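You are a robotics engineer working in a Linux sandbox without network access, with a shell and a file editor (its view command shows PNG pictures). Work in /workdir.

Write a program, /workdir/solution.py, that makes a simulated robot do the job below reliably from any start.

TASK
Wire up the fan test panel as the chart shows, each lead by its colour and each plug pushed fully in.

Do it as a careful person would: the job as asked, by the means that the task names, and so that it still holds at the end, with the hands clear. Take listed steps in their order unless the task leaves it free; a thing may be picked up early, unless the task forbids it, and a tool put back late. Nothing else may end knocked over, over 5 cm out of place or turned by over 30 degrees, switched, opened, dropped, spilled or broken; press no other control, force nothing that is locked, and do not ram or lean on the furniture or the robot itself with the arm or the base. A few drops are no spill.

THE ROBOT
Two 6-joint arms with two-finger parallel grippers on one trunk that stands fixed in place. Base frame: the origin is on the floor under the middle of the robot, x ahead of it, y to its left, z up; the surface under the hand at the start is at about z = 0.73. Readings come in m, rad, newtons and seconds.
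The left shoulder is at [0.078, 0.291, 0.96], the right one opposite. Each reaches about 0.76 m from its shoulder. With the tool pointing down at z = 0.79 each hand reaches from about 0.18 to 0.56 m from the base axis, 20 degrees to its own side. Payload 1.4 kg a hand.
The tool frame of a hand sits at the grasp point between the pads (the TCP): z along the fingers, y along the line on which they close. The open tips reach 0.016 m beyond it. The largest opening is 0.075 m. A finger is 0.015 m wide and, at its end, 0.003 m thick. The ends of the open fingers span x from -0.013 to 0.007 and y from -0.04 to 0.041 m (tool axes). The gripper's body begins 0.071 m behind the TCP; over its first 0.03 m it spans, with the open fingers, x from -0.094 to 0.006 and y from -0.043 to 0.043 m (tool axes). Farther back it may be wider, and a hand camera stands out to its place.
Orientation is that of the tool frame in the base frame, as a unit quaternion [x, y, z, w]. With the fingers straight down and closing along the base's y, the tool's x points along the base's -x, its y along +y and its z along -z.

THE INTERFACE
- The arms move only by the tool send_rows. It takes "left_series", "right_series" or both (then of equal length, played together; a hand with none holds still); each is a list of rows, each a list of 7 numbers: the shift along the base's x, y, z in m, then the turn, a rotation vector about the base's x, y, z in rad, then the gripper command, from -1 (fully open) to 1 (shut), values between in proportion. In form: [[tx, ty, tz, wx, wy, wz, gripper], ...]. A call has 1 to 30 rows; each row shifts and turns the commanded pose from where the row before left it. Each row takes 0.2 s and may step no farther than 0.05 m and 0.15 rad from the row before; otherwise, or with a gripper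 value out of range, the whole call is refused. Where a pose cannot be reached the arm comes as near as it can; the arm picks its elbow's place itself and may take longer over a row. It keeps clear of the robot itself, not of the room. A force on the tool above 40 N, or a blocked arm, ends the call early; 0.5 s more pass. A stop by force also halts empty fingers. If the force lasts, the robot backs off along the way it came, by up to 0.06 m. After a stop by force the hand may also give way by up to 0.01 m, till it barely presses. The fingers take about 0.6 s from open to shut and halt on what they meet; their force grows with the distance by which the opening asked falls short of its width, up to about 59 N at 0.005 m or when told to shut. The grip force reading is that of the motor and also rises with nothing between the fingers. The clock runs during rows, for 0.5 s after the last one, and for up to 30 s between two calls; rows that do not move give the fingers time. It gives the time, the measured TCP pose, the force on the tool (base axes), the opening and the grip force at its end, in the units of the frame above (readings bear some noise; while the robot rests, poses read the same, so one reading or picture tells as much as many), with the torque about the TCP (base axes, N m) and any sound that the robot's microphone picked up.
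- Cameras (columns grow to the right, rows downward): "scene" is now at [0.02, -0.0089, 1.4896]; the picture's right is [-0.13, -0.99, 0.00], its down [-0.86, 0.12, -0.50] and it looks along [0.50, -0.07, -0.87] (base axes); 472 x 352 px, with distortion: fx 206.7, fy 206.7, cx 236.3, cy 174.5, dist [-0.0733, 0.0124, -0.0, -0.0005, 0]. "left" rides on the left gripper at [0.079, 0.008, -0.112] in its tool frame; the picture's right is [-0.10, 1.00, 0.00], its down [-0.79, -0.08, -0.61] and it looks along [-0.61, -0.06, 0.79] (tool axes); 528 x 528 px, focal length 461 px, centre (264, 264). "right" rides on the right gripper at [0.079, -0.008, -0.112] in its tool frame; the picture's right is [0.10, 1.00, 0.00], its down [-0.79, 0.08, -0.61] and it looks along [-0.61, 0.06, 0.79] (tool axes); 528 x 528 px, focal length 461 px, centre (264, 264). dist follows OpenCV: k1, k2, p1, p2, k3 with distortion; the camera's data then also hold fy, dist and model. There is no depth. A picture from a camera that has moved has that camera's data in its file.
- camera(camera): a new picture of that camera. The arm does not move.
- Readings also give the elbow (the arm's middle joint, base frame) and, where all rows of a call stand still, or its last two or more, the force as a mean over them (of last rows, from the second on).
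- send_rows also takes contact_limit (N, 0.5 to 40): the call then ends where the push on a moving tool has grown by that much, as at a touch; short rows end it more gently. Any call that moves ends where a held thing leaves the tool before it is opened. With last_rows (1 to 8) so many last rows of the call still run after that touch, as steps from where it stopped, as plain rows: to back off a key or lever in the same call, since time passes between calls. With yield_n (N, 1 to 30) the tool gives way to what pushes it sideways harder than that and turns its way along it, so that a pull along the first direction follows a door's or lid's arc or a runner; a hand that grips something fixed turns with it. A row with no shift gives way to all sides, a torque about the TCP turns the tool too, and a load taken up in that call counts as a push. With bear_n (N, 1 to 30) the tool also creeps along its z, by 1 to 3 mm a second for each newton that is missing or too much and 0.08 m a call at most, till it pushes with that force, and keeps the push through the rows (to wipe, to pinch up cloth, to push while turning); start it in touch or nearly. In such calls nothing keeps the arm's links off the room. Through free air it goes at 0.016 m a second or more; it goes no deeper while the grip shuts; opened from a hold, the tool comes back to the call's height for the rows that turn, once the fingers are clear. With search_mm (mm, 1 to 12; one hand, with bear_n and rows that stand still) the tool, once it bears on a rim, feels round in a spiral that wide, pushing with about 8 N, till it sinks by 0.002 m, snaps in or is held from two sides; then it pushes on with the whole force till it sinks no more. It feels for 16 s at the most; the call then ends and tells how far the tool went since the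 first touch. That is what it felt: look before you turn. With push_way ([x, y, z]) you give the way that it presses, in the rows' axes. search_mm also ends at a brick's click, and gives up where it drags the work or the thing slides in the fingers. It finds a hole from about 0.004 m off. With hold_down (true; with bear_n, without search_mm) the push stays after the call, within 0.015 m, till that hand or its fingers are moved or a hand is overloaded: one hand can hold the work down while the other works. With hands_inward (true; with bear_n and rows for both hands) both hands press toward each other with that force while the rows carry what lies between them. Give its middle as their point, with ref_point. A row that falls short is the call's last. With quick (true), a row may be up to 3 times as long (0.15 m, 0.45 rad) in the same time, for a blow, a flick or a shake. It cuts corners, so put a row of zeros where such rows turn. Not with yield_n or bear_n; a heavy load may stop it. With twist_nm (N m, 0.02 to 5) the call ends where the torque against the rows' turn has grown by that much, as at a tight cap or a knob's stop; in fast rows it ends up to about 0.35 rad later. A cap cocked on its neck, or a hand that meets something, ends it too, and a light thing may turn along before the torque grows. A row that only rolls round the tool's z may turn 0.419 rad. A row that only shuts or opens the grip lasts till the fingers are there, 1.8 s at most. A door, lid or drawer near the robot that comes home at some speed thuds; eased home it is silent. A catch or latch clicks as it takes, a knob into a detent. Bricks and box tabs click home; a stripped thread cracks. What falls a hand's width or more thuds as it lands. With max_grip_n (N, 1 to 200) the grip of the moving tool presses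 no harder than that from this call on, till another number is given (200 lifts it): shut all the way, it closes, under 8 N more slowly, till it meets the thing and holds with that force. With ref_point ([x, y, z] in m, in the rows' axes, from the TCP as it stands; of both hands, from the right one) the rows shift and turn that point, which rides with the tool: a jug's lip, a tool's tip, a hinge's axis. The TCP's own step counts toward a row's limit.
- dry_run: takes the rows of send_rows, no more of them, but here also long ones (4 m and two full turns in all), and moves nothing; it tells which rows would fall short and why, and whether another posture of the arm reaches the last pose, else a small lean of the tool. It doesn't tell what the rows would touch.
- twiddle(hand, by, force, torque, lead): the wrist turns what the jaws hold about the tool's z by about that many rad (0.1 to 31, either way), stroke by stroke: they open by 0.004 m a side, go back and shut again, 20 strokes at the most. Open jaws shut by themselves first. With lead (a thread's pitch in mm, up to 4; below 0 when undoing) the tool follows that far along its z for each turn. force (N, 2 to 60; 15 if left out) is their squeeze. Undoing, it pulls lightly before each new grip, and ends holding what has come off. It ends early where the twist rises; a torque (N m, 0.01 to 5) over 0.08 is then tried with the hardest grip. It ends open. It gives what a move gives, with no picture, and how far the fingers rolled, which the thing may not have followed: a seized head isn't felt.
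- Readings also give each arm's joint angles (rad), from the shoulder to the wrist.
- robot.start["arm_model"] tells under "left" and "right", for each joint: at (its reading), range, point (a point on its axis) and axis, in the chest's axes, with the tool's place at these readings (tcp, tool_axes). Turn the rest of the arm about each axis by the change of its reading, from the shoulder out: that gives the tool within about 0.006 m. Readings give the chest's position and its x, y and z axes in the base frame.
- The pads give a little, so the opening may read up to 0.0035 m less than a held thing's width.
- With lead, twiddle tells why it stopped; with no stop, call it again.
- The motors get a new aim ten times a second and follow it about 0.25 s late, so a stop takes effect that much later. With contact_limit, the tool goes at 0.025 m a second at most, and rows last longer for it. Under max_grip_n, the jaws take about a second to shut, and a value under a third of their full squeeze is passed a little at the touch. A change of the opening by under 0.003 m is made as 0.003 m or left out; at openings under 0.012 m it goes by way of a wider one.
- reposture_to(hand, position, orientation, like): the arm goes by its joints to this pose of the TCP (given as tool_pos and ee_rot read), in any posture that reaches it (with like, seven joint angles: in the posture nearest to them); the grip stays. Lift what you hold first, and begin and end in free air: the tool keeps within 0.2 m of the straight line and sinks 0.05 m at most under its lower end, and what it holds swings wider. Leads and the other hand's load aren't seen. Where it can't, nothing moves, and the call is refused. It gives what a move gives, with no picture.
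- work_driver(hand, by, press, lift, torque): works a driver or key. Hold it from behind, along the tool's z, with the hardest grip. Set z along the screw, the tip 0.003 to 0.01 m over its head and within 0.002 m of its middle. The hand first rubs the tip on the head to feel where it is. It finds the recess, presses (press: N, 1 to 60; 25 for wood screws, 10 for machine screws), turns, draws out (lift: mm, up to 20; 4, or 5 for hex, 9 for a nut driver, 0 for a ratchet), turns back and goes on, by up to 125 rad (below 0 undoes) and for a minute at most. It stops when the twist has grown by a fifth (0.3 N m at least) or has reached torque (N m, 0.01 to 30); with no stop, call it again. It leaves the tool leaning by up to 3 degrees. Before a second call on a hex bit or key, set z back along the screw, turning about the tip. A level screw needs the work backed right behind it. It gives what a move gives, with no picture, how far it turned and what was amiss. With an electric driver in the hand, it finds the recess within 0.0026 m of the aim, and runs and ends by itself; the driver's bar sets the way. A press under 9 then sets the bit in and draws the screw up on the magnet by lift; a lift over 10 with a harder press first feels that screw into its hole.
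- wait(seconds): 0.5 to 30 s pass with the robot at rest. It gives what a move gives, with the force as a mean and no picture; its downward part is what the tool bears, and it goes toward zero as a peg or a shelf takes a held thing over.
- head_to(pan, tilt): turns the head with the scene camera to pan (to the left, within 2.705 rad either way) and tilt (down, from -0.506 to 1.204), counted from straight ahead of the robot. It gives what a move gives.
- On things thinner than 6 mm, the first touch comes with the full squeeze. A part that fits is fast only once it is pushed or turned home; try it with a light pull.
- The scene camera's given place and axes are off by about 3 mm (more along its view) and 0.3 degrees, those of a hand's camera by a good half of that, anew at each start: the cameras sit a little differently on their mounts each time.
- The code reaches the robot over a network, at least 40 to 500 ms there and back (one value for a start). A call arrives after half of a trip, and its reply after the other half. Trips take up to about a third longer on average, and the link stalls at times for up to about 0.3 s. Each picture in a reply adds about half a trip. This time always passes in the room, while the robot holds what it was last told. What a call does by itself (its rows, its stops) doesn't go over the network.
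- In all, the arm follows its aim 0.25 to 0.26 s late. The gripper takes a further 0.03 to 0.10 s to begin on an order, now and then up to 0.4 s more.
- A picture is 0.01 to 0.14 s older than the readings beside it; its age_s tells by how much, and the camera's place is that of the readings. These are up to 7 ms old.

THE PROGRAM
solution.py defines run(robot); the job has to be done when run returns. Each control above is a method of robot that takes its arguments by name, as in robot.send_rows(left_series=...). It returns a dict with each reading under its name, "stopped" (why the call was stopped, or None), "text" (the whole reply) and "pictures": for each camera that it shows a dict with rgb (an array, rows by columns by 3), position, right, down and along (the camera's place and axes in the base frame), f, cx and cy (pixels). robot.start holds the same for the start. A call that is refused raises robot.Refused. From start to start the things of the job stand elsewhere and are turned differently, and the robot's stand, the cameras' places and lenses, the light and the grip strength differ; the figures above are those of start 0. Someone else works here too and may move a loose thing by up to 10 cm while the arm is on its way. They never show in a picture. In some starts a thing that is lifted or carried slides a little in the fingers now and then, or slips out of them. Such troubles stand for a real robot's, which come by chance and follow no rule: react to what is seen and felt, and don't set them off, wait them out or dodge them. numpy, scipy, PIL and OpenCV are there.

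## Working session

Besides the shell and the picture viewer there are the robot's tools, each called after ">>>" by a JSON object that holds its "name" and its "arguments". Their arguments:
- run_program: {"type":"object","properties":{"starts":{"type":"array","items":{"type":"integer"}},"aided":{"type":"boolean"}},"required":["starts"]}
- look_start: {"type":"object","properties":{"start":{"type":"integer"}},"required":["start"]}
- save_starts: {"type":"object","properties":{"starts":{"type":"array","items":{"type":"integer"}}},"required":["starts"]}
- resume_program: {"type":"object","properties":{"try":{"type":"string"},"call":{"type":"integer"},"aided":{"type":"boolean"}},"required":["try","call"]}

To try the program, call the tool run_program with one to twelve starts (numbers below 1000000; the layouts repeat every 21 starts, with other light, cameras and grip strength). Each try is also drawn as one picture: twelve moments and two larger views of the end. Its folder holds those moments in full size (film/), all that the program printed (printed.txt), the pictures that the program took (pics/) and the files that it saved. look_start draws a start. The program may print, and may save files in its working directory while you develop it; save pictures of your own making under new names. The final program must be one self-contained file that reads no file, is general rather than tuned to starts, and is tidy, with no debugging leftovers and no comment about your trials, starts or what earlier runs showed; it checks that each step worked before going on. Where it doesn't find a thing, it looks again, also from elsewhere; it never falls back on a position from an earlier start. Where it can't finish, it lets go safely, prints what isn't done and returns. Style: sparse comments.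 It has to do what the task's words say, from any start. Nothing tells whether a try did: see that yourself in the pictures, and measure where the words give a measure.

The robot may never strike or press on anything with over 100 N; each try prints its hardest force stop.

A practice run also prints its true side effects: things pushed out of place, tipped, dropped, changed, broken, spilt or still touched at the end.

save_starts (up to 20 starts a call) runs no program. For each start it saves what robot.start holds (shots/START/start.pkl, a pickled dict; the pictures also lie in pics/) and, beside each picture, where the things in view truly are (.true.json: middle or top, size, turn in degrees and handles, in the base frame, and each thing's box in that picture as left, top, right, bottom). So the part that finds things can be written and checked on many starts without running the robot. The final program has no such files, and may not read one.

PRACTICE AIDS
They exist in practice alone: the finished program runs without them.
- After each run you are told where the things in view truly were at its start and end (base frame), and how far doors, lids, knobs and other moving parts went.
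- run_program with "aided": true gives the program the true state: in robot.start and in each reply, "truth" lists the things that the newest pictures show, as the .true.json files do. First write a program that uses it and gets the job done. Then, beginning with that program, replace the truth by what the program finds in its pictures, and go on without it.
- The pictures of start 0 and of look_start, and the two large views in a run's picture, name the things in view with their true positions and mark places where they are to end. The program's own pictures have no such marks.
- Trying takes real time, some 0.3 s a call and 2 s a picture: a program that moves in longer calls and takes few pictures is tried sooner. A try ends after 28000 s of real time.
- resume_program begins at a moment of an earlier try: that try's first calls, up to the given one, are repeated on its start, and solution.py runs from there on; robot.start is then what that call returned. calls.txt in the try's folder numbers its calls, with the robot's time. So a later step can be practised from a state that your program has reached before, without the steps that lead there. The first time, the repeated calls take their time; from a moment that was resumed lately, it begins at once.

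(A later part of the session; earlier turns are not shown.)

View /workdir/v/a.png

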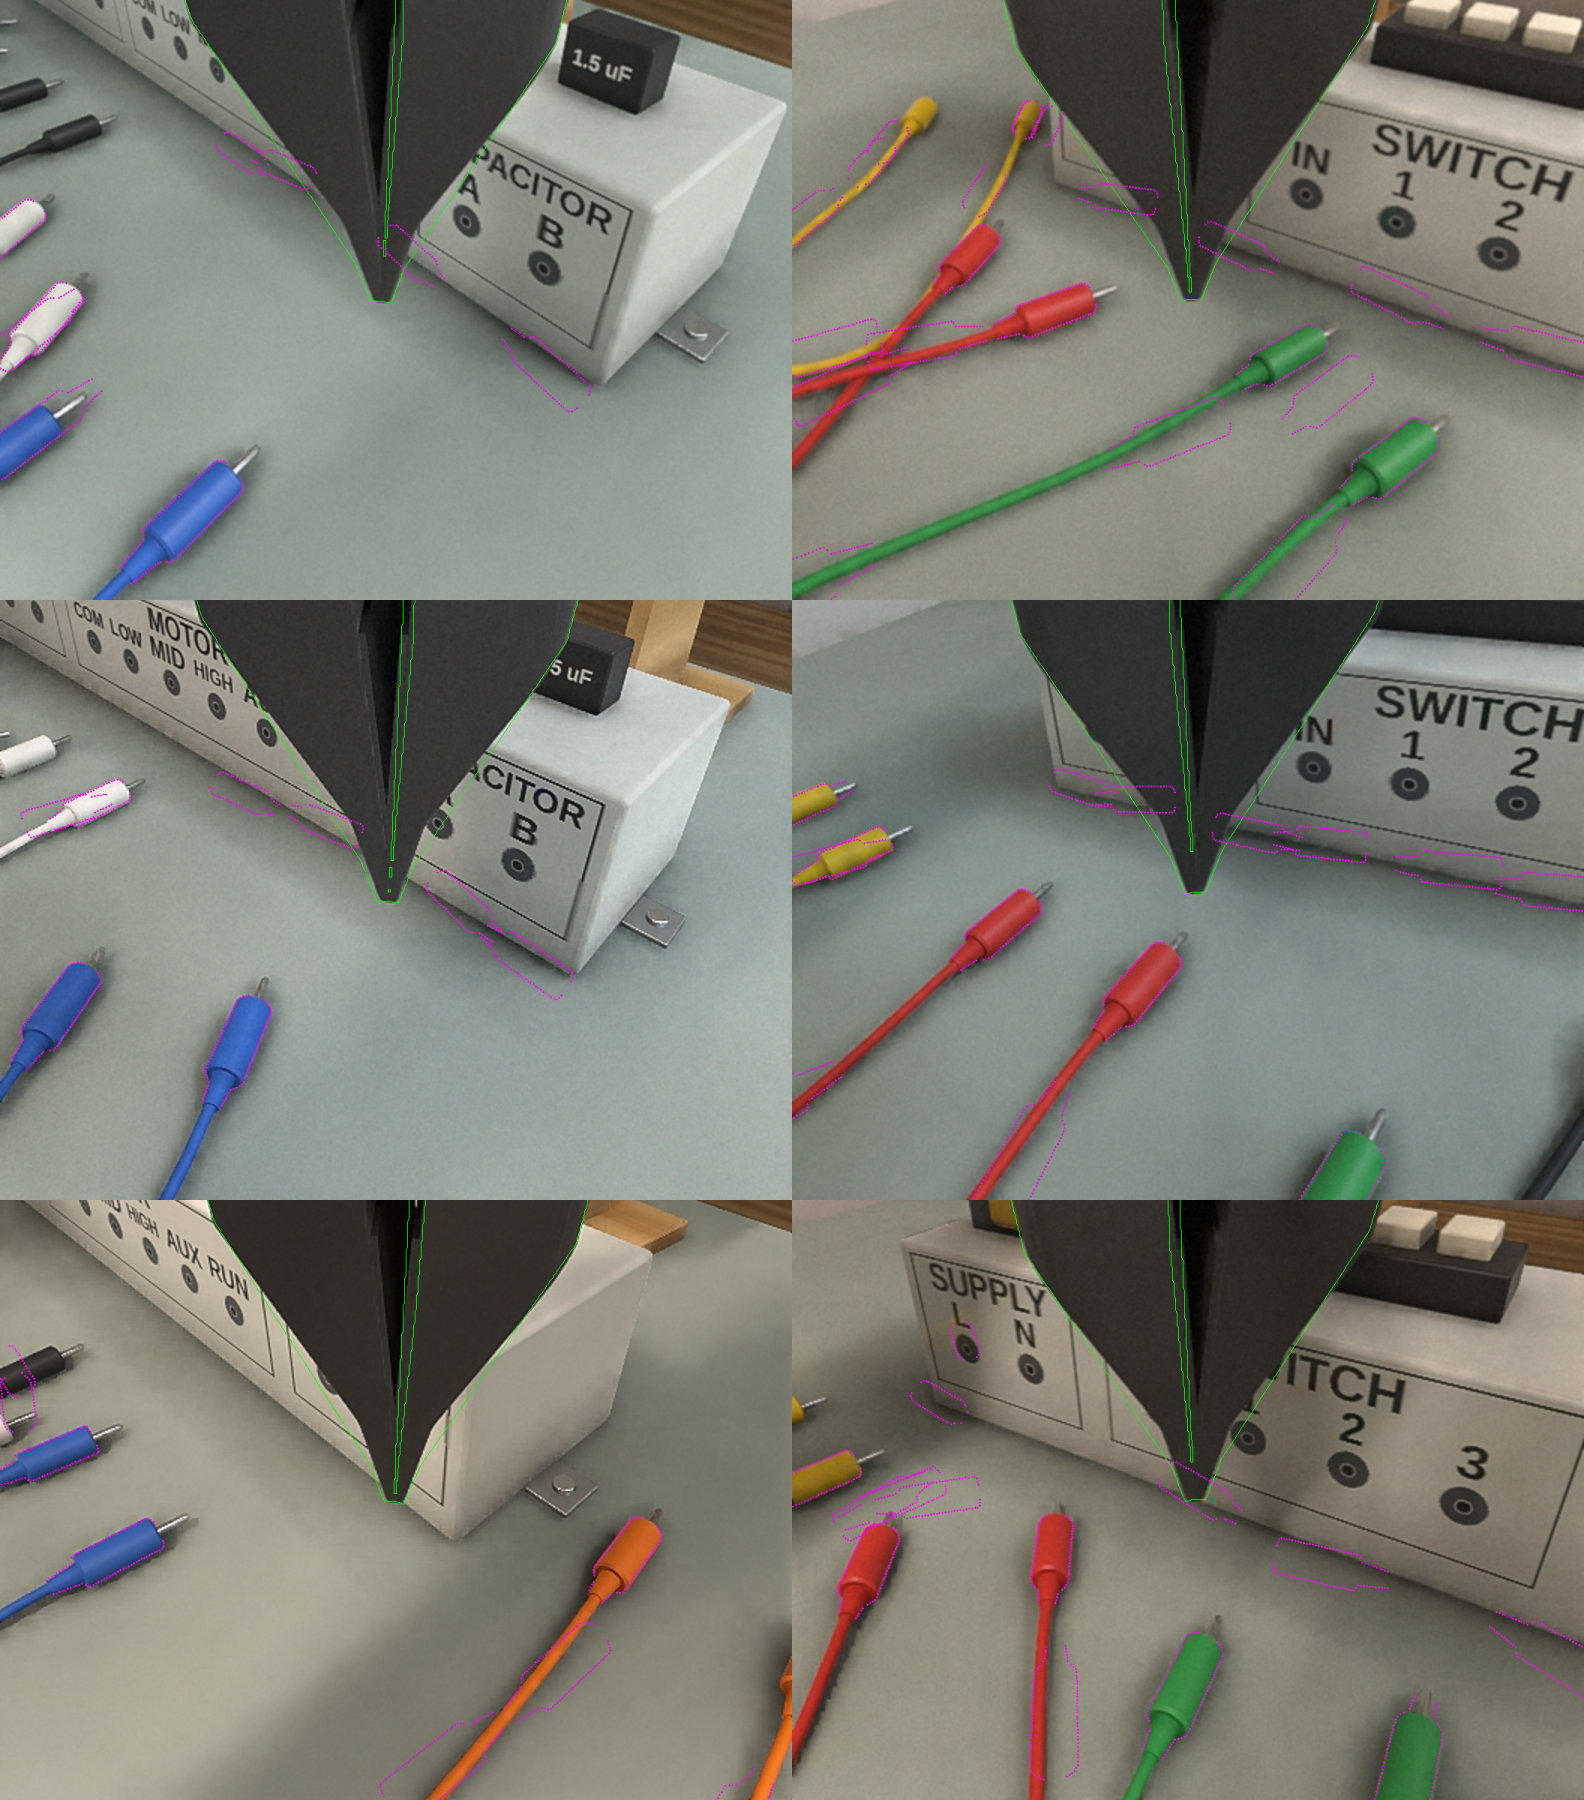

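View /workdir/v/b.png

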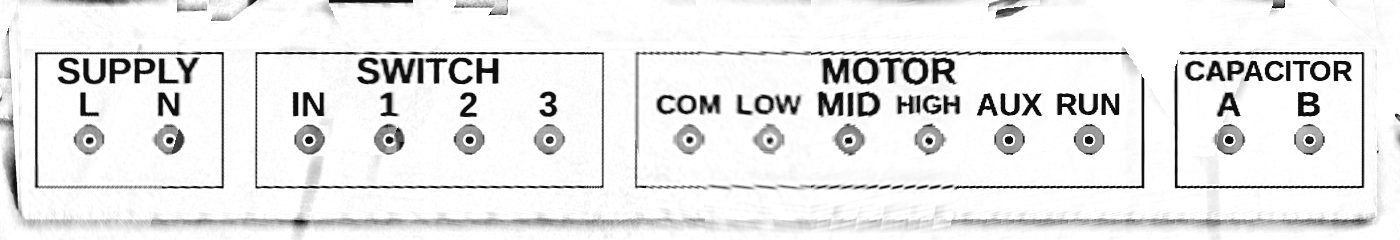

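```bash
cd /workdir; ls -la . src runs v | head -120; cat src/a_base.py
```

```text
.:
total 172
drwxr-xr-x  8 agent agent  4096 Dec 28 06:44 .
drwxr-xr-x 22 root  root   4096 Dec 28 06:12 ..
-rw-r--r--  1 agent agent  1246 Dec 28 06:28 g1.py
-rw-r--r--  1 agent agent  1258 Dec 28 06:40 g10.py
-rw-r--r--  1 agent agent   774 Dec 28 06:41 g11.py
-rw-r--r--  1 agent agent  1824 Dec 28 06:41 g12.py
-rw-r--r--  1 agent agent  1164 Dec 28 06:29 g2.py
-rw-r--r--  1 agent agent   854 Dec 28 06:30 g3.py
-rw-r--r--  1 agent agent  1252 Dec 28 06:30 g4.py
-rw-r--r--  1 agent agent  1504 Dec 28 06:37 g5.py
-rw-r--r--  1 agent agent  2268 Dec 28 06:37 g6.py
-rw-r--r--  1 agent agent  2399 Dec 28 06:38 g7.py
-rw-r--r--  1 agent agent   830 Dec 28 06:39 g8.py
-rw-r--r--  1 agent agent   572 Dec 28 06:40 g9.py
-rw-r--r--  1 agent agent  1933 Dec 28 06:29 kin.py
-rw-r--r--  1 agent agent   757 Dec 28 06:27 mont.py
-rw-r--r--  1 agent agent 67942 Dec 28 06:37 obs.pkl
-rw-r--r--  1 agent agent  5352 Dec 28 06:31 pan.py
drwxr-xr-x  2 agent agent  4096 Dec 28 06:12 pics
drwxr-xr-x  7 agent agent  4096 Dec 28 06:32 runs
drwxr-xr-x 22 agent agent  4096 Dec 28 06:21 shots
-rw-r--r--  1 agent agent  2331 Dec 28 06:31 solution.py
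drwxr-xr-x  2 agent agent  4096 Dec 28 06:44 src
drwxr-xr-x  3 agent agent  4096 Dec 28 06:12 start0
-rw-r--r--  1 agent agent  2588 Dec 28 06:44 t1.py
drwxr-xr-x  2 agent agent  4096 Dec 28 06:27 v

runs:
total 28
drwxr-xr-x 7 agent agent 4096 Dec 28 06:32 .
drwxr-xr-x 8 agent agent 4096 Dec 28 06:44 ..
drwxr-xr-x 3 agent agent 4096 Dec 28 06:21 002_start1
drwxr-xr-x 4 agent agent 4096 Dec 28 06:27 003_start0
drwxr-xr-x 4 agent agent 4096 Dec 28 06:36 004_start0
drwxr-xr-x 4 agent agent 4096 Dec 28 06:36 004_start10
drwxr-xr-x 4 agent agent 4096 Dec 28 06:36 004_start2

src:
total 48
drwxr-xr-x 2 agent agent  4096 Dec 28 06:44 .
drwxr-xr-x 8 agent agent  4096 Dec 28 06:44 ..
-rw-r--r-- 1 agent agent 11899 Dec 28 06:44 a_base.py
-rw-r--r-- 1 agent agent 12276 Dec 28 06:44 b_panel.py
-rw-r--r-- 1 agent agent  8379 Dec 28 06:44 c_plugs.py
-rw-r--r-- 1 agent agent  4067 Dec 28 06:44 d_arm.py

v:
total 11996
drwxr-xr-x 2 agent agent    4096 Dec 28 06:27 .
drwxr-xr-x 8 agent agent    4096 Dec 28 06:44 ..
-rw-r--r-- 1 agent agent 3481254 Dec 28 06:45 a.png
-rw-r--r-- 1 agent agent  155445 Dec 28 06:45 b.png
-rw-r--r-- 1 agent agent 2296403 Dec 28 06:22 h.png
-rw-r--r-- 1 agent agent 2418400 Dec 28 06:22 m0.png
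-rw-r--r-- 1 agent agent 2426006 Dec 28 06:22 m1.png
-rw-r--r-- 1 agent agent 1487754 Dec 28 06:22 s0.png
"""Wires up the fan test panel.

Work is done in the panel's frame: the origin lies on the table under the middle of the
socket face, x points into the panel, y to the left, z up. A plug is given by the middle
of its shoulder (where the pin leaves the barrel) and the direction of its pin.
"""
import itertools

import cv2
import numpy as np
from scipy.ndimage import gaussian_filter, gaussian_filter1d, map_coordinates, maximum_filter
from scipy.spatial.transform import Rotation

TABLE_Z = 0.73
X, Y, Z = np.eye(3)

NAMES = 'L N IN 1 2 3 COM LOW MID HIGH AUX RUN A B'.split()
SOCKET_Y = np.array([305, 265, 195, 155, 115, 75, 5, -35, -75, -115, -155, -195, -265, -305]) / 1000
SOCKET_Z, SOCKET_R = 0.04, 0.0075
GROUPS = [(0, 1), (2, 5), (6, 11), (12, 13)]
FRAME_SIDE, FRAME_TOP, FRAME_BOTTOM = 0.0266, 0.0831, 0.0162
PANEL_HALF, PANEL_DEPTH, PANEL_HEIGHT = 0.34, 0.11, 0.09

PIN, BARREL, RELIEF, RADIUS = 0.014, 0.030, 0.0115, 0.0065
HUES = {'red': 28, 'orange': 57, 'yellow': 81, 'green': 170, 'blue': 245}
COLOURS = list(HUES) + ['black', 'white']

JOINTS = [0, 1, 3, 4, 5, 6]
STICTION = np.array([5, 12, 11, 8, 5, 6]) / 1000
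MOUNT = {'left': ([0.079, 0.0078, -0.1119], [-0.49642, -0.54776, 1.60167]),
         'right': ([0.079, -0.0078, -0.1119], [-0.53348, -0.48403, 1.41548])}
# One shut finger as the hand camera sees it, in tool axes.
FINGER = np.array([[8, 23, -68], [7, 23, -54], [6, 7, -10], [6, 2.1, 16], [5.5, 0.1, 16.5],
                   [-7.5, 1, 19.5], [-46, 1.8, -26], [-60, 2, -62]]) / 1000
FINGER_PAD = np.array([[7, 23, -54], [5.5, 0.1, 16.5], [5, 4, -52], [6, 4, -70]]) / 1000
GAP = 0.075


def turn(w):
    return Rotation.from_rotvec(w).as_matrix()


def rotvec(R):
    return Rotation.from_matrix(R).as_rotvec()


def unit(v):
    return v / np.linalg.norm(v, axis=-1, keepdims=True)


def norm(v):
    return float(np.linalg.norm(v))


def wrap(a):
    return (a + np.pi) % (2 * np.pi) - np.pi


def heading(yaw):
    return np.array([np.cos(yaw), np.sin(yaw), 0.0])


def attitude(yaw, pitch):
    """Tool axes with the fingers leaning forward from straight down by pitch."""
    return turn(Z * yaw) @ turn(-Y * pitch) @ np.diag([-1.0, 1.0, -1.0])


def on_face(y, z):
    y, z = np.broadcast_arrays(y, z)
    return np.stack([np.zeros(y.shape), y, z], -1)


def socket(k):
    return np.array([0.0, SOCKET_Y[k], SOCKET_Z])


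def robust_fit(residuals, noise, prior, steps=6):
    """Gauss-Newton with Cauchy weights about a zero-mean prior. Gives mean, covariance, weights."""
    x, info = np.zeros(len(prior)), np.linalg.inv(prior)
    r = residuals(x)
    jac = np.stack([(residuals(e * 1e-5) - r) / 1e-5 for e in np.eye(len(x))], 1)
    for step in range(steps):
        scale = 2 * noise * max(1.0, 2.0 ** (steps - 3 - step))
        w = 1 / (1 + (r / scale) ** 2)
        hess = info + jac.T @ (jac * (w / noise ** 2)[:, None])
        x = x - np.linalg.solve(hess, info @ x + jac.T @ (w * r / noise ** 2))
        r = residuals(x)
    return x, np.linalg.inv(hess), w


class Chain:
    """Kinematics of one arm in the base frame."""

    def __init__(self, model, chest):
        self.at = np.array(model['at'])[JOINTS]
        self.range = np.array(model['range'])[JOINTS]
        self.points = np.array(model['point'])[JOINTS] + chest
        self.axes = unit(np.array(model['axis'])[JOINTS])
        self.skews = [np.cross(np.eye(3), a) for a in self.axes]
        self.tcp = np.array(model['tcp']) + chest
        self.tool = Rotation.from_matrix(np.array(model['tool_axes']).T).as_matrix()

    def forward(self, q):
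        """Tool position, axes, Jacobian and the joints' places."""
        R, t, axes, points = np.eye(3), np.zeros(3), [], []
        for a, p, k, angle in zip(self.axes, self.points, self.skews, q - self.at):
            axes.append(R @ a)
            points.append(R @ p + t)
            R = R @ (np.eye(3) + np.sin(angle) * k + (1 - np.cos(angle)) * k @ k)
            t = points[-1] - R @ p
        tcp, axes, points = R @ self.tcp + t, np.array(axes), np.array(points)
        return tcp, R @ self.tool, np.r_[np.cross(axes, tcp - points).T, axes.T], points

    def inverse(self, p, R, q):
        """Joint angles near q that give the pose, or None."""
        for _ in range(30):
            tcp, tool, jac, _ = self.forward(q)
            error = np.r_[p - tcp, rotvec(R @ tool.T)]
            if np.abs(error).max() < 1e-5:
                return q
            step = np.linalg.solve(jac.T @ jac + 1e-4 * np.eye(6), jac.T @ error)
            q = q + step * min(1.0, 0.5 / np.abs(step).max())
        return None

    def load(self, q):
        """Rough torque of the arm's own weight on each joint."""
        tcp, tool, jac, at = self.forward(q)
        parts = [((at[1] + at[2]) / 2, 1.2, 2), ((at[2] + at[3]) / 2, 1.0, 3), (at[4], 0.6, 4),
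                 (tcp - tool @ [0.044, 0, 0.11], 0.8, 6)]
        torque = np.zeros(6)
        for centre, mass, n in parts:
            torque[:n] += (jac[3:, :n].T * np.cross(centre - at[:n], -9.8 * mass * Z)).sum(1)
        return torque


class Calibration:
    """Kalman filter for where the hands truly are, fed by what they see of the panel.

    State: the panel's place and yaw, then for each arm its joint offsets, its sag, its
    backlash and a short-lived rest of the pose error.
    """
    SIZE = 17
    REST = np.array([0.0008] * 3 + [0.0025] * 3)

    def __init__(self, chains, origin, yaw):
        self.first = {side: 4 + self.SIZE * k for k, side in enumerate(chains)}
        self.chains = chains
        self.x = np.zeros(4 + 2 * self.SIZE)
        self.x[:4] = *origin, yaw
        self.cov = np.zeros((len(self.x),) * 2)
        self.cov[:4, :4] = np.diag([0.006, 0.004, 0.002, 0.01]) ** 2
        self.seen_at = {side: chain.at for side, chain in chains.items()}
        for side, k in self.first.items():
            jac = chains[side].forward(chains[side].at)[2][:3]
            info = np.diag(np.radians([1.5, 1.5, 2, 3, 3, 3]) ** -2) + jac.T @ jac / 0.01 ** 2
            self.cov[k:k + 6, k:k + 6] = np.linalg.inv(info)
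            rest = np.r_[0.001, 0.003, 0.003, 0.0015, 0.002, self.REST]
            self.cov[k + 6:k + self.SIZE, k + 6:k + self.SIZE] = np.diag(rest ** 2)
            self.x[k + 9:k + 11] = -0.0025

    def to_panel(self, p, R):
        W = turn(-Z * self.x[3])
        return W @ (p - self.x[:3]), W @ R

    def to_base(self, p, R):
        W = turn(Z * self.x[3])
        return W @ p + self.x[:3], W @ R

    def _terms(self, side, q, lag):
        terms = np.c_[np.eye(6), np.zeros((6, 5))]
        terms[[1, 2, 3], [6, 7, 8]] = (self.chains[side].load(q) - [0, 6, 4, 0, 0, 0])[1:4]
        terms[[0, 1], [9, 10]] = np.clip(lag[:2] / STICTION[:2], -1, 1)
        return terms

    def _memory(self, side, q):
        return np.exp(-norm(q - self.seen_at[side]) / 0.5)

    def pose(self, side, q, lag):
        k = self.first[side]
        own = self.x[k:k + self.SIZE]
        p, R = self.to_panel(*self.chains[side].forward(q + self._terms(side, q, lag) @ own[:11])[:2])
        rest = own[11:] * self._memory(side, q)
        return p + rest[:3], turn(rest[3:]) @ R

    def joints(self, side, p, R, seed, lag):
        """The readings at which the tool is truly at this pose, or None."""
        k = self.first[side]
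        own, q = self.x[k:k + self.SIZE], seed
        for _ in range(2):
            rest = own[11:] * self._memory(side, q)
            true = self.chains[side].inverse(*self.to_base(p - rest[:3], turn(-rest[3:]) @ R), q)
            if true is None:
                return None
            q = true - self._terms(side, true, lag) @ own[:11]
        return q

    def expect(self, side, q, lag):
        """Moves the filter on to these readings and gives the covariance of the tool's pose."""
        k = self.first[side]
        rest = slice(k + 11, k + self.SIZE)
        keep = min(self._memory(side, q), 0.95)
        self.x[rest] *= keep
        self.cov[rest] *= keep
        self.cov[:, rest] *= keep
        self.cov[rest, rest] += np.diag(self.REST ** 2) * (1 - keep ** 2)
        self.seen_at[side] = q
        terms, W = self._terms(side, q, lag), turn(-Z * self.x[3])
        jac = self.chains[side].forward(q + terms @ self.x[k:k + 11])[2]
        self.jac = np.zeros((6, len(self.x)))
        self.jac[:3, :3] = -W
        self.jac[:, 3] = -np.r_[np.cross(Z, self.pose(side, q, lag)[0]), Z]
        self.jac[:, k:k + 11] = np.r_[W @ jac[:3], W @ jac[3:]] @ terms
        self.jac[:, rest] = np.eye(6)
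        return self.jac @ self.cov @ self.jac.T

    def update(self, shift, cov):
        """Takes in the corrected pose (as a shift from the expected one) and its covariance."""
        prior = self.jac @ self.cov @ self.jac.T
        gain = self.cov @ self.jac.T @ np.linalg.inv(prior)
        self.x = self.x + gain @ shift
        self.cov = self.cov - gain @ (prior - cov) @ gain.T
        self.cov = (self.cov + self.cov.T) / 2


class View:
    """A picture with its camera's pose."""

    def __init__(self, picture, p=None, R=None):
        self.rgb = picture['rgb'].astype(np.float32)
        self.grey = self.rgb.mean(2)
        self.f = np.array([picture['f'], picture.get('fy', picture['f'])])
        self.centre = np.array([picture['cx'], picture['cy']]) - 0.5
        self.dist = picture.get('dist')
        self.p = np.array(picture['position']) if p is None else p
        self.R = np.c_[picture['right'], picture['down'], picture['along']] if R is None else R
        self.free = np.ones(self.grey.shape, np.float32)
        self.tool = None
        self.registered = False
        self.evidence = None

    def project(self, points):
        local = (points - self.p) @ self.R
        uv = local[..., :2] / np.maximum(local[..., 2:], 1e-3)
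        if self.dist is not None:
            r2 = np.minimum((uv ** 2).sum(-1, keepdims=True), 9.0)
            uv = uv * (1 + self.dist[0] * r2 + self.dist[1] * r2 ** 2)
        return uv * self.f + self.centre

    def at(self, uv, image, outside=0.0):
        if image.ndim == 3:
            return np.stack([self.at(uv, image[..., c], outside) for c in range(image.shape[2])], -1)
        return map_coordinates(image, [uv[..., 1], uv[..., 0]], order=1, cval=outside)

    def sample(self, points):
        """Grey values at these points; NaN where they are hidden or out of the picture."""
        uv = self.project(points)
        return np.where(self.at(uv, self.free) > 0.99, self.at(uv, self.grey), np.nan)

    def warp(self, points, image):
        uv = np.clip(self.project(points), -9, 9999).astype(np.float32)
        return cv2.remap(image, uv[..., 0], uv[..., 1], cv2.INTER_LINEAR)

    def hit(self, uv, axis, level):
        """Where the rays through these pixels meet a plane square to that axis."""
        rays = np.concatenate([(uv - self.centre) / self.f, np.ones(uv.shape[:-1] + (1,))], -1) @ self.R.T
        return self.p + rays * ((level - self.p[axis]) / rays[..., axis])[..., None]

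    def moved(self, shift):
        """Camera pose after a shift and turn about the tool's point."""
        R = turn(shift[3:])
        return self.tool[0] + shift[:3] + R @ (self.p - self.tool[0]), R @ self.R

    def move(self, shift):
        self.p, self.R = self.moved(shift)
        self.tool = self.tool[0] + shift[:3], turn(shift[3:]) @ self.tool[1]

    def mask_fingers(self, width):
        hidden = np.zeros(self.grey.shape, np.uint8)
        for sign, outline in itertools.product((-1, 1), (FINGER, FINGER_PAD)):
            points = (outline + Y * width / 2) * [1, sign, 1]
            uv = self.project(self.tool[0] + points @ self.tool[1].T)
            cv2.fillPoly(hidden, [np.round(uv * 8).astype(np.int32)], 1, shift=3)
        self.fingers = hidden.copy()
        hidden[int(0.745 * len(hidden)):] = 1
        self.free = 1 - cv2.dilate(hidden, np.ones((7, 7), np.uint8)).astype(np.float32)
```

```bash
cd /workdir; cat src/b_panel.py; cat src/c_plugs.py
```

```text
def locate_panel(view):
    """Place and yaw of the panel in the base frame from a head picture, and how well they fit."""
    step = 0.002
    xs, ys = np.arange(0.3, 0.85, step), np.arange(-0.8, 0.8, step)
    grid = np.stack(np.broadcast_arrays(xs[:, None], ys[None], TABLE_Z + SOCKET_Z), -1)
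    light = np.log(view.warp(grid, view.grey) + 5)
    spots = np.clip(gaussian_filter(light, (1.5, 6)) - gaussian_filter(light, 1.5), -0.12, 0.12)
    smooth = gaussian_filter(light, (2, 4))

    def shifted(image, dx, dy):
        return np.roll(image, (-round(dx / step), -round(dy / step)), (0, 1))

    dots = spots - (shifted(spots, 0, 0.02) + shifted(spots, 0, -0.02)) / 2
    rims = sum(np.clip(shifted(smooth, a, 0) - shifted(smooth, b, 0), -0.3, 0.3)
               for a, b in ((0.05, 0.028), (-0.014, -0.032)))
    cue, best = dots + 0.1 * rims, (-1,)
    for yaw in np.radians(np.arange(-12, 12.1)):
        score = sum(shifted(cue, -y * np.sin(yaw), y * np.cos(yaw)) for y in SOCKET_Y) / len(SOCKET_Y)
        i, j = np.unravel_index(score.argmax(), score.shape)
        if score[i, j] > best[0]:
            best = score[i, j], np.array([xs[i], ys[j], TABLE_Z]), yaw
    return best


def match_sockets(view):
    """Pairs dark discs with sockets when the camera's pose is still far off."""
    ys, zs = np.arange(-0.42, 0.42, 0.001), np.arange(-0.04, 0.12, 0.001)
    flat = view.sample(on_face(ys[None], zs[:, None]))
    seen = cv2.erode(np.isfinite(flat).astype(np.uint8), np.ones((19, 19)))[11:-11, 11:-11] > 0
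    flat = np.log(np.nan_to_num(flat, nan=1) + 5).astype(np.float32)
    r = np.hypot(*np.mgrid[-11:12, -11:12])
    ring, area = np.clip(r - 7, 0, 1).astype(np.float32), (r < 11.5).astype(np.float32)
    fit = np.nan_to_num(cv2.matchTemplate(flat, ring, cv2.TM_CCOEFF_NORMED, mask=area), posinf=0, neginf=0)
    kernel = ring * area / (ring * area).sum() - (1 - ring) / (1 - ring).sum()
    fit[~seen | (cv2.filter2D(flat, -1, kernel)[11:-11, 11:-11] < 0.25)] = 0
    rows, columns = np.nonzero((fit == maximum_filter(fit, 15)) & (fit > 0.72))
    discs = ys[columns + 11] + 1j * (zs[rows + 11] - SOCKET_Z)
    options = {}
    for (i, j), (a, b) in itertools.product(itertools.combinations(range(len(discs)), 2),
                                            itertools.permutations(range(len(NAMES)), 2)):
        scale, offset = (SOCKET_Y[a] - SOCKET_Y[b]) / (discs[i] - discs[j]), abs(SOCKET_Y[a] - discs[i])
        if abs(abs(scale) - 1) > 0.18 or abs(np.angle(scale)) > 0.22 or offset > 0.08:
            continue
        mapped = (discs - discs[i]) * scale + SOCKET_Y[a]
        apart = abs(mapped[:, None] - SOCKET_Y)
        near = apart.min(1) < 0.004
        score = near.sum() - (~near & (abs(mapped.imag) < 0.004)).sum() - offset / 0.08
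        key = tuple(np.nonzero(near)[0]), tuple(apart.argmin(1)[near])
        options[key] = max(score, options.get(key, -9))
    if not options:
        return None
    found, sockets = max(options, key=options.get)
    pairs = dict(zip(found, sockets))
    rivals = [s for key, s in options.items() if any(pairs.get(i, k) != k for i, k in zip(*key))]
    if len(found) < 4 or options[found, sockets] - max(rivals, default=-9) < 0.6:
        return None
    discs = discs[list(found)]
    return on_face(SOCKET_Y[list(sockets)], SOCKET_Z), view.project(on_face(discs.real, discs.imag + SOCKET_Z))


def peak(profiles, k):
    """Sub-sample place of the extreme at index k of each row."""
    i = np.arange(len(k))
    a, b, c = profiles[i, k - 1], profiles[i, k], profiles[i, k + 1]
    bend = a - 2 * b + c
    return k + np.clip((a - c) / np.where(abs(bend) > 1e-9, 2 * bend, np.inf), -1, 1)


def empty_sockets(view, span):
    """The sockets that show as a full dark disc, with the pixel of its middle."""
    angles = np.linspace(0, 2 * np.pi, 32, endpoint=False)
    radii = np.arange(SOCKET_R - 0.0025, SOCKET_R + span + 0.002, 0.0002)
    basis, found = np.c_[np.cos(angles), np.sin(angles), np.ones(32)], {}
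    for k, y in enumerate(SOCKET_Y):
        rays = view.sample(on_face(y + np.outer(basis[:, 0], radii), SOCKET_Z + np.outer(basis[:, 1], radii)))
        good = np.isfinite(rays).all(1) & (rays[:, -1] > 1.3 * rays[:, 0])
        if good.sum() < 25:
            continue
        slope = gaussian_filter1d(np.nan_to_num(rays), 2, axis=1, order=1, mode='nearest')
        rim = radii[0] + 0.0002 * peak(slope, slope[:, 1:-1].argmax(1) + 1)
        for limit in (0.0012, 0.0006, 0.0004):
            circle = np.linalg.lstsq(basis[good], rim[good], rcond=None)[0]
            good &= abs(basis @ circle - rim) < limit
        if good.sum() >= 25 and abs(circle[2] - SOCKET_R) < 0.0006:
            found[k] = view.project(on_face(y + circle[0], SOCKET_Z + circle[1]))
    return found


def frame_lines(view, span):
    """Points of the printed frames, the pixels where they show and the normals there."""
    marks = []
    for a, b in GROUPS:
        left, right = SOCKET_Y[a] + FRAME_SIDE, SOCKET_Y[b] - FRAME_SIDE
        marks += [(0, y, z, 0, 0, 1) for y in np.arange(right + 0.006, left - 0.004, 0.008)
                  for z in (FRAME_TOP, FRAME_BOTTOM)]
        marks += [(0, y, z, 0, 1, 0) for z in np.arange(FRAME_BOTTOM + 0.006, FRAME_TOP - 0.004, 0.008)
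                  for y in (left, right)]
    marks = np.array(marks)
    marks = marks[np.isfinite(view.sample(marks[:, :3]))]
    points, normals = marks[:, :3], marks[:, 3:]
    along, offsets = np.cross(normals, X), np.arange(-span - 0.0018, span + 0.0019, 0.0002)
    profiles = view.sample(points[:, None, None] + normals[:, None, None] * offsets[:, None, None]
                           + along[:, None, None] * np.linspace(-0.003, 0.003, 7)[:, None]).mean(2)
    light = np.log(gaussian_filter1d(np.nan_to_num(profiles), 1.5, axis=1) + 5)
    depth = np.minimum(light[:, :-16], light[:, 16:]) - light[:, 8:-8]
    k, i = depth[:, 1:-1].argmax(1) + 9, np.arange(len(points))
    good = np.isfinite(profiles).all(1) & (depth[i, k - 8] > 0.08)
    for _ in range(2):
        k = k + np.argmin([light[i, k - 1], light[i, k], light[i, k + 1]], 0) - 1
    shown = points + normals * (offsets[0] + 0.0002 * peak(light, k))[:, None]
    uv = view.project(shown)
    tangent = unit(view.project(shown + along * 0.001) - uv)
    return points[good], uv[good], (tangent[:, ::-1] * [-1, 1])[good]


class Lettering:
    """The panel's print, learnt from early pictures; it still shows when the sockets are taken."""
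    STEP = 0.0005

    def __init__(self):
        self.ys = np.arange(-0.35, 0.35, self.STEP)
        self.zs = np.arange(-0.01, 0.11, self.STEP)
        self.ink = np.zeros((len(self.zs), len(self.ys)), np.float32)
        self.quality = np.zeros_like(self.ink)

    def flatten(self, view):
        corners = np.array([[0, 0], [0, 527], [527, 0], [527, 527]], float)
        grid = on_face(self.ys[None], self.zs[:, None])
        seen = view.warp(grid, view.free) > 0.99
        light = np.log(view.warp(grid, view.grey) + 5)
        light[~seen] = np.median(light[seen]) if seen.any() else 0
        paper = cv2.morphologyEx(cv2.GaussianBlur(light, (0, 0), 1), cv2.MORPH_CLOSE, np.ones((15, 15)))
        return np.clip(paper - light, -0.1, 0.8), seen

    def learn(self, view):
        ink, seen = self.flatten(view)
        distance = np.linalg.norm(on_face(self.ys, 0.065) - view.p, axis=1)
        quality = (cv2.erode(seen.astype(np.uint8), np.ones((9, 9))) * (-view.p[0] / distance ** 2)).astype(np.float32)
        better = quality > self.quality
        self.ink[better], self.quality[better] = ink[better], quality[better]

    def match(self, view, span):
        """Points of the print and the pixels where they show."""
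        ink, seen = self.flatten(view)
        reach, half, points, shown = round(span / self.STEP) + 1, 13, [], []
        for z, y in itertools.product((0.0565, 0.074), np.arange(-0.325, 0.326, 0.01)):
            i, j = round((z - self.zs[0]) / self.STEP), round((y - self.ys[0]) / self.STEP)
            patch = np.s_[i - half:i + half + 1, j - half:j + half + 1]
            if not seen[patch].all() or not self.quality[patch].all():
                continue
            if (self.ink[patch] > 0.3).mean() < 0.15 or j < half + reach or j + half + reach >= len(self.ys):
                continue
            window = ink[i - half - reach:i + half + reach + 1, j - half - reach:j + half + reach + 1]
            fit = cv2.matchTemplate(window, self.ink[patch], cv2.TM_CCOEFF_NORMED)
            a, b = np.unravel_index(fit.argmax(), fit.shape)
            if fit[a, b] > 0.8 and 0 < a < 2 * reach and 0 < b < 2 * reach:
                dz, dy = peak(np.array([fit[:, b], fit[a]]), np.array([a, b])) - reach
                points.append([0, self.ys[j], self.zs[i]])
                shown.append([0, self.ys[j] + dy * self.STEP, self.zs[i] + dz * self.STEP])
        return np.reshape(points, (-1, 3)), view.project(np.reshape(shown, (-1, 3)))


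def register(view, prior, lettering):
    """Corrects a hand view's pose by the panel's face. Gives the shift and its covariance, or None."""
    start = view.p, view.R, view.tool

    def solve(points, pixels, noise, lines):
        view.p, view.R, view.tool = start
        allowed = np.r_[points, lines[0]]

        def residuals(shift):
            p, R = view.moved(shift)
            local = (allowed - p) @ R
            uv = local[:, :2] / local[:, 2:] * view.f + view.centre
            return np.r_[(uv[:len(points)] - pixels).ravel(), ((uv[len(points):] - lines[1]) * lines[2]).sum(1)]

        noise = np.r_[np.repeat(noise, 2), np.full(len(lines[0]), 0.35)]
        shift, cov, weights = robust_fit(residuals, noise, prior, steps=10)
        view.move(shift)
        return shift, cov, weights

    def give_up():
        view.p, view.R, view.tool = start

    if np.sqrt(np.trace(prior[3:, 3:])) > 0.03:
        pairs = match_sockets(view)
        if pairs is None:
            return None
        solve(*pairs, np.full(len(pairs[0]), 1.5), (np.zeros((0, 3)), np.zeros((0, 2)), np.zeros((0, 2))))
    for span in (0.006, 0.002, 0.001):
        discs, (letters, shown) = empty_sockets(view, min(span, 0.003)), lettering.match(view, span)
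        lines = frame_lines(view, min(span, 0.004))
        if len(lines[0]) + 4 * len(discs) + 2 * len(letters) < 16:
            return give_up()
        points = np.r_[on_face(SOCKET_Y[list(discs)], SOCKET_Z), letters]
        pixels = np.r_[np.reshape(list(discs.values()), (-1, 2)), shown]
        shift, cov, weights = solve(points, pixels, np.r_[[0.15] * len(discs), [0.4] * len(letters)], lines)
    if (weights > 0.5).mean() < 0.7 or shift @ np.linalg.solve(prior, shift) > 250:
        return give_up()
    view.registered, view.empty = True, set(discs)
    return shift, cov


def locate_fingers(shots, mount):
    """Where a hand camera truly sits on its gripper, from the fingers' outlines."""
    position, R = mount
    stations = np.concatenate([np.linspace(FINGER[2], FINGER[3], 14)[1:-1], np.linspace(FINGER[4], FINGER[5], 6)[1:-1],
                               [(FINGER[3] + FINGER[4]) / 2] * 5])
    ahead = np.repeat([FINGER[3] - FINGER[2], FINGER[5] - FINGER[4], FINGER[4] - FINGER[3]], [12, 4, 5], 0)
    shifts = np.stack(np.meshgrid(*[np.arange(-0.005, 0.0051, 0.00025)] * 3), -1).reshape(-1, 3)
    local = shifts @ R
    shifts = shifts[abs(local[:, 2]) < 0.004]
    score = -(shifts ** 2).sum(1) / 0.0015 ** 2 * 0.02
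    for picture, width in shots:
        view = View(picture, position, R)
        light = gaussian_filter(np.log(view.grey + 10), 1.0)
        slope = np.stack(np.gradient(light)[::-1], -1)
        for sign in (-1, 1):
            use = np.r_[np.ones(12), np.full(4, width > 0.03), np.ones(5)] > 0
            points = ((stations + Y * width / 2) * [1, sign, 1])[use]
            tangent = unit(view.project(points + (ahead * [1, sign, 1])[use] * 0.01) - view.project(points))
            outward = tangent[:, ::-1] * [1, -1] * -sign
            uv = np.round(view.project(points - shifts[:, None])).astype(int)
            score += np.clip((slope[uv[..., 1], uv[..., 0]] * outward).sum(-1), -0.05, 0.2).sum(1)
    weight = np.exp((score - score.max()) / 0.2)
    return position + weight @ shifts / weight.sum(), R


def colour_evidence(view):
    """For each lead colour, how much each pixel looks like it (0 to 1), judged against the table."""
    if view.evidence is None:
        xs, ys = np.arange(-0.3, -0.02, 0.004), np.arange(-0.5, 0.5, 0.004)
        grid = np.stack(np.broadcast_arrays(xs[:, None], ys[None], 0.0), -1)
        uv = view.project(grid)
        table = view.at(uv[view.at(uv, view.free) > 0.99], view.rgb)
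        if len(table) < 30:
            table = view.rgb[view.free > 0]
        rgb = view.rgb if view.dist is not None else cv2.GaussianBlur(view.rgb, (0, 0), 0.7)
        ratio = np.log((rgb + 8) / (np.median(table, 0) + 8)).astype(np.float32)
        a, b = ratio[..., 0] - ratio[..., 1], (ratio[..., 0] + ratio[..., 1]) / 2 - ratio[..., 2]
        chroma, hue, light = np.hypot(a, b), np.degrees(np.arctan2(b, a)), ratio.mean(2)
        view.evidence = {}
        for colour, own in HUES.items():
            off = abs((hue - own + 180) % 360 - 180)
            width = 35 if colour in ('green', 'blue') else 16
            full = 0.55 if colour in ('green', 'blue') else 0.8
            view.evidence[colour] = np.clip((chroma - 0.1) / (full - 0.1), 0, 1) * np.clip((width - off) / 6, 0, 1)
        small = cv2.resize(light, None, fx=0.25, fy=0.25, interpolation=cv2.INTER_AREA)
        usable = cv2.resize(view.free, small.shape[::-1], interpolation=cv2.INTER_AREA) > 0.99
        small = np.clip(np.where(usable, small, 0) * 100 + 128, 0, 255).astype(np.uint8)
        size = 5 if view.dist is not None else 2 * int(np.clip(3.5 / view.p[2], 8, 24)) + 1
        ground = (cv2.resize(cv2.medianBlur(small, size), light.shape[::-1]).astype(np.float32) - 128) / 100
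        plain = np.clip((0.35 - chroma) / 0.15, 0, 1)
        view.evidence['black'] = plain * np.clip((ground - light - 0.25) / 0.35, 0, 1)
        view.evidence['white'] = plain * np.clip((light - ground - 0.08) / 0.2, 0, 1)
        view.light, view.chroma = light, np.stack([a, b], -1)
    return view.evidence


class Plug:
    def __init__(self, colour, shoulder, way, score=0.0):
        self.colour, self.shoulder, self.way, self.score = colour, shoulder, way, score

    @property
    def yaw(self):
        return float(np.arctan2(self.way[1], self.way[0]))

    @property
    def middle(self):
        return self.shoulder - self.way * BARREL / 2


def plug_templates(step):
    """Kernels for the barrel, its flanks, its tail and the room ahead of it, at every 10 degrees."""
    reach = int(0.046 / step)
    dx, dy = np.mgrid[-reach:reach + 1, -reach:reach + 1] * step
    for yaw in np.radians(np.arange(-180, 180, 10)):
        s, t = dx * np.cos(yaw) + dy * np.sin(yaw), abs(dy * np.cos(yaw) - dx * np.sin(yaw))
        parts = [(abs(s) < 0.013) & (t < 0.0055), (abs(s) < 0.02) & (t > 0.0115) & (t < 0.017),
                 (s < -0.02) & (s > -0.042) & (t < 0.003), (s > 0.026) & (s < 0.042) & (t < 0.004)]
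        yield yaw, [(part / part.sum()).astype(np.float32) for part in parts]


def find_plugs(view, colour, around=None, reach=0.1, least=0.4):
    """Plugs of that colour that lie on the table, best first."""
    step = 0.002
    low, high = np.array([-0.42, -0.72]), np.array([0.2, 0.72])
    if around is not None:
        low, high = around[:2] - reach - 0.05, around[:2] + reach + 0.05
    xs, ys = np.arange(low[0], high[0], step), np.arange(low[1], high[1], step)
    grid = np.stack(np.broadcast_arrays(xs[:, None], ys[None], RADIUS), -1)
    clear = (grid[..., 0] < -0.004) | (abs(grid[..., 1]) > PANEL_HALF + 0.004)
    seen = (view.warp(grid, view.free) * clear).astype(np.float32)
    flat = view.warp(grid, colour_evidence(view)[colour].astype(np.float32)) * seen
    best, way = np.zeros_like(flat), np.zeros_like(flat)
    for yaw, (barrel, flanks, tail, ahead) in plug_templates(step):
        score = cv2.filter2D(flat, -1, 0.85 * barrel - 0.8 * flanks + 0.25 * tail - 0.3 * ahead)
        way[score > best] = yaw
        best = np.maximum(best, score)
    rows, columns = np.nonzero((best == maximum_filter(best, 9)) & (best > least))
    plugs = []
    for i, j in sorted(zip(rows, columns), key=lambda ij: -best[ij]):
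        plug = Plug(colour, grid[i, j] + heading(way[i, j]) * BARREL / 2, heading(way[i, j]), float(best[i, j]))
        if all(norm(plug.middle - other.middle) > 0.016 for other in plugs):
            plugs.append(plug)
    return plugs


def plug_outline(view, shoulder, way):
    """Points (along the plug, across it, up) on its outline in this view, with their normals."""
    across = unit(np.cross(Z, way))
    axes = np.array([way, across, np.cross(way, across)])
    angles = np.linspace(0, 2 * np.pi, 40, endpoint=False)

    def hull(rings):
        points = np.concatenate([np.c_[np.full(40, s), r * np.cos(angles), r * np.sin(angles)] for s, r in rings])
        uv = view.project(shoulder + points @ axes).astype(np.float32)
        order = cv2.convexHull(uv, returnPoints=False)[:, 0]
        return points[order], uv[order]

    barrel = hull([(0, RADIUS - 0.0005), (-0.0005, RADIUS), (0.0005 - BARREL, RADIUS), (-BARREL, RADIUS - 0.0005)])
    relief = hull([(-BARREL, 0.0043), (-BARREL - RELIEF, 0.0027)])
    cord = hull([(-BARREL - RELIEF, 0.0024), (-BARREL - RELIEF - 0.02, 0.0045)])
    pin = hull([(0, 0.0022), (PIN, 0.0022)])
    points, normals = [], []
    for (corners, uv), others in ((barrel, (relief, cord, pin)), (relief, (barrel, cord))):
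        corners, uv = np.r_[corners, corners[:1]], np.r_[uv, uv[:1]]
        length = np.r_[0, np.cumsum(np.linalg.norm(np.diff(uv, axis=0), axis=1))]
        for s in np.arange(0, length[-1], max(2.0, length[-1] / 90)):
            k = np.searchsorted(length, s, 'right') - 1
            t = (s - length[k]) / (length[k + 1] - length[k])
            pixel = (uv[k] + t * (uv[k + 1] - uv[k])).tolist()
            if all(cv2.pointPolygonTest(other[1], pixel, True) < -1 for other in others):
                points.append(corners[k] + t * (corners[k + 1] - corners[k]))
                normal = unit(uv[k + 1] - uv[k])[::-1] * [1, -1]
                normals.append(normal * np.sign(normal @ (pixel - uv.mean(0))))
    return np.reshape(points, (-1, 3)), np.reshape(normals, (-1, 2))


def plug_points(points, shoulder, way):
    across = unit(np.cross(Z, way))
    return shoulder + points @ np.array([way, across, np.cross(way, across)])


def plug_edges(view, colour, uv, normals, span):
    """Along each normal, the offset at which the plug's colour ends, and whether it clearly does."""
    offsets = np.arange(-span - 3, span + 3.01, 0.5)
    line = uv[:, None] + normals[:, None] * offsets[:, None]
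    evidence = colour_evidence(view)[colour]
    own = view.at(line, evidence)
    slope = np.linalg.norm(gaussian_filter1d(view.at(line, view.rgb), 1.6, axis=1, order=1), axis=2)
    drop = own[:, :-10] - own[:, 10:]
    merit = (np.clip(drop, 0, 1) * np.sqrt(slope[:, 5:-5]) * np.exp(-0.3 * (offsets[5:-5] / span) ** 2))[:, 1:-1]
    k, i = merit.argmax(1) + 6, np.arange(len(uv))
    good = (drop[i, k - 5] > 0.3) & (view.at(uv, view.free) > 0.99)
    for _ in range(2):
        k = k + np.argmax([slope[i, k - 1], slope[i, k], slope[i, k + 1]], 0) - 1
    return offsets[0] + 0.5 * peak(slope, k), good


def fit_plug(view, plug, spread, spans=(8, 4, 2)):
    """Fits the plug's outline. Spread: the prior's deviations along, across, up, in yaw and in pitch."""
    across = unit(np.cross(Z, plug.way))
    axes = np.array([plug.way, across, np.cross(plug.way, across)])

    def pose(x):
        way = unit(plug.way + x[3:] @ axes[1:])
        return plug.middle + x[:3] @ axes + way * BARREL / 2, way

    x, score = np.zeros(5), 0.0
    for span in spans:
        points, normals = plug_outline(view, *pose(x))
        uv = view.project(plug_points(points, *pose(x)))
        offset, good = plug_edges(view, plug.colour, uv, normals, span)
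        if good.sum() < 10:
            return None
        edges = uv + normals * offset[:, None]
        x, cov, weights = robust_fit(
            lambda x: ((view.project(plug_points(points, *pose(x))) - edges) * normals).sum(1)[good],
            np.full(good.sum(), 0.6), np.diag(np.square(spread)), steps=7)
        score = (weights > 0.5).sum() / max(20, (view.at(uv, view.free) > 0.99).sum())
    fitted = Plug(plug.colour, *pose(x), score)
    fitted.doubt = np.sqrt(np.diag(cov))
    return fitted
```

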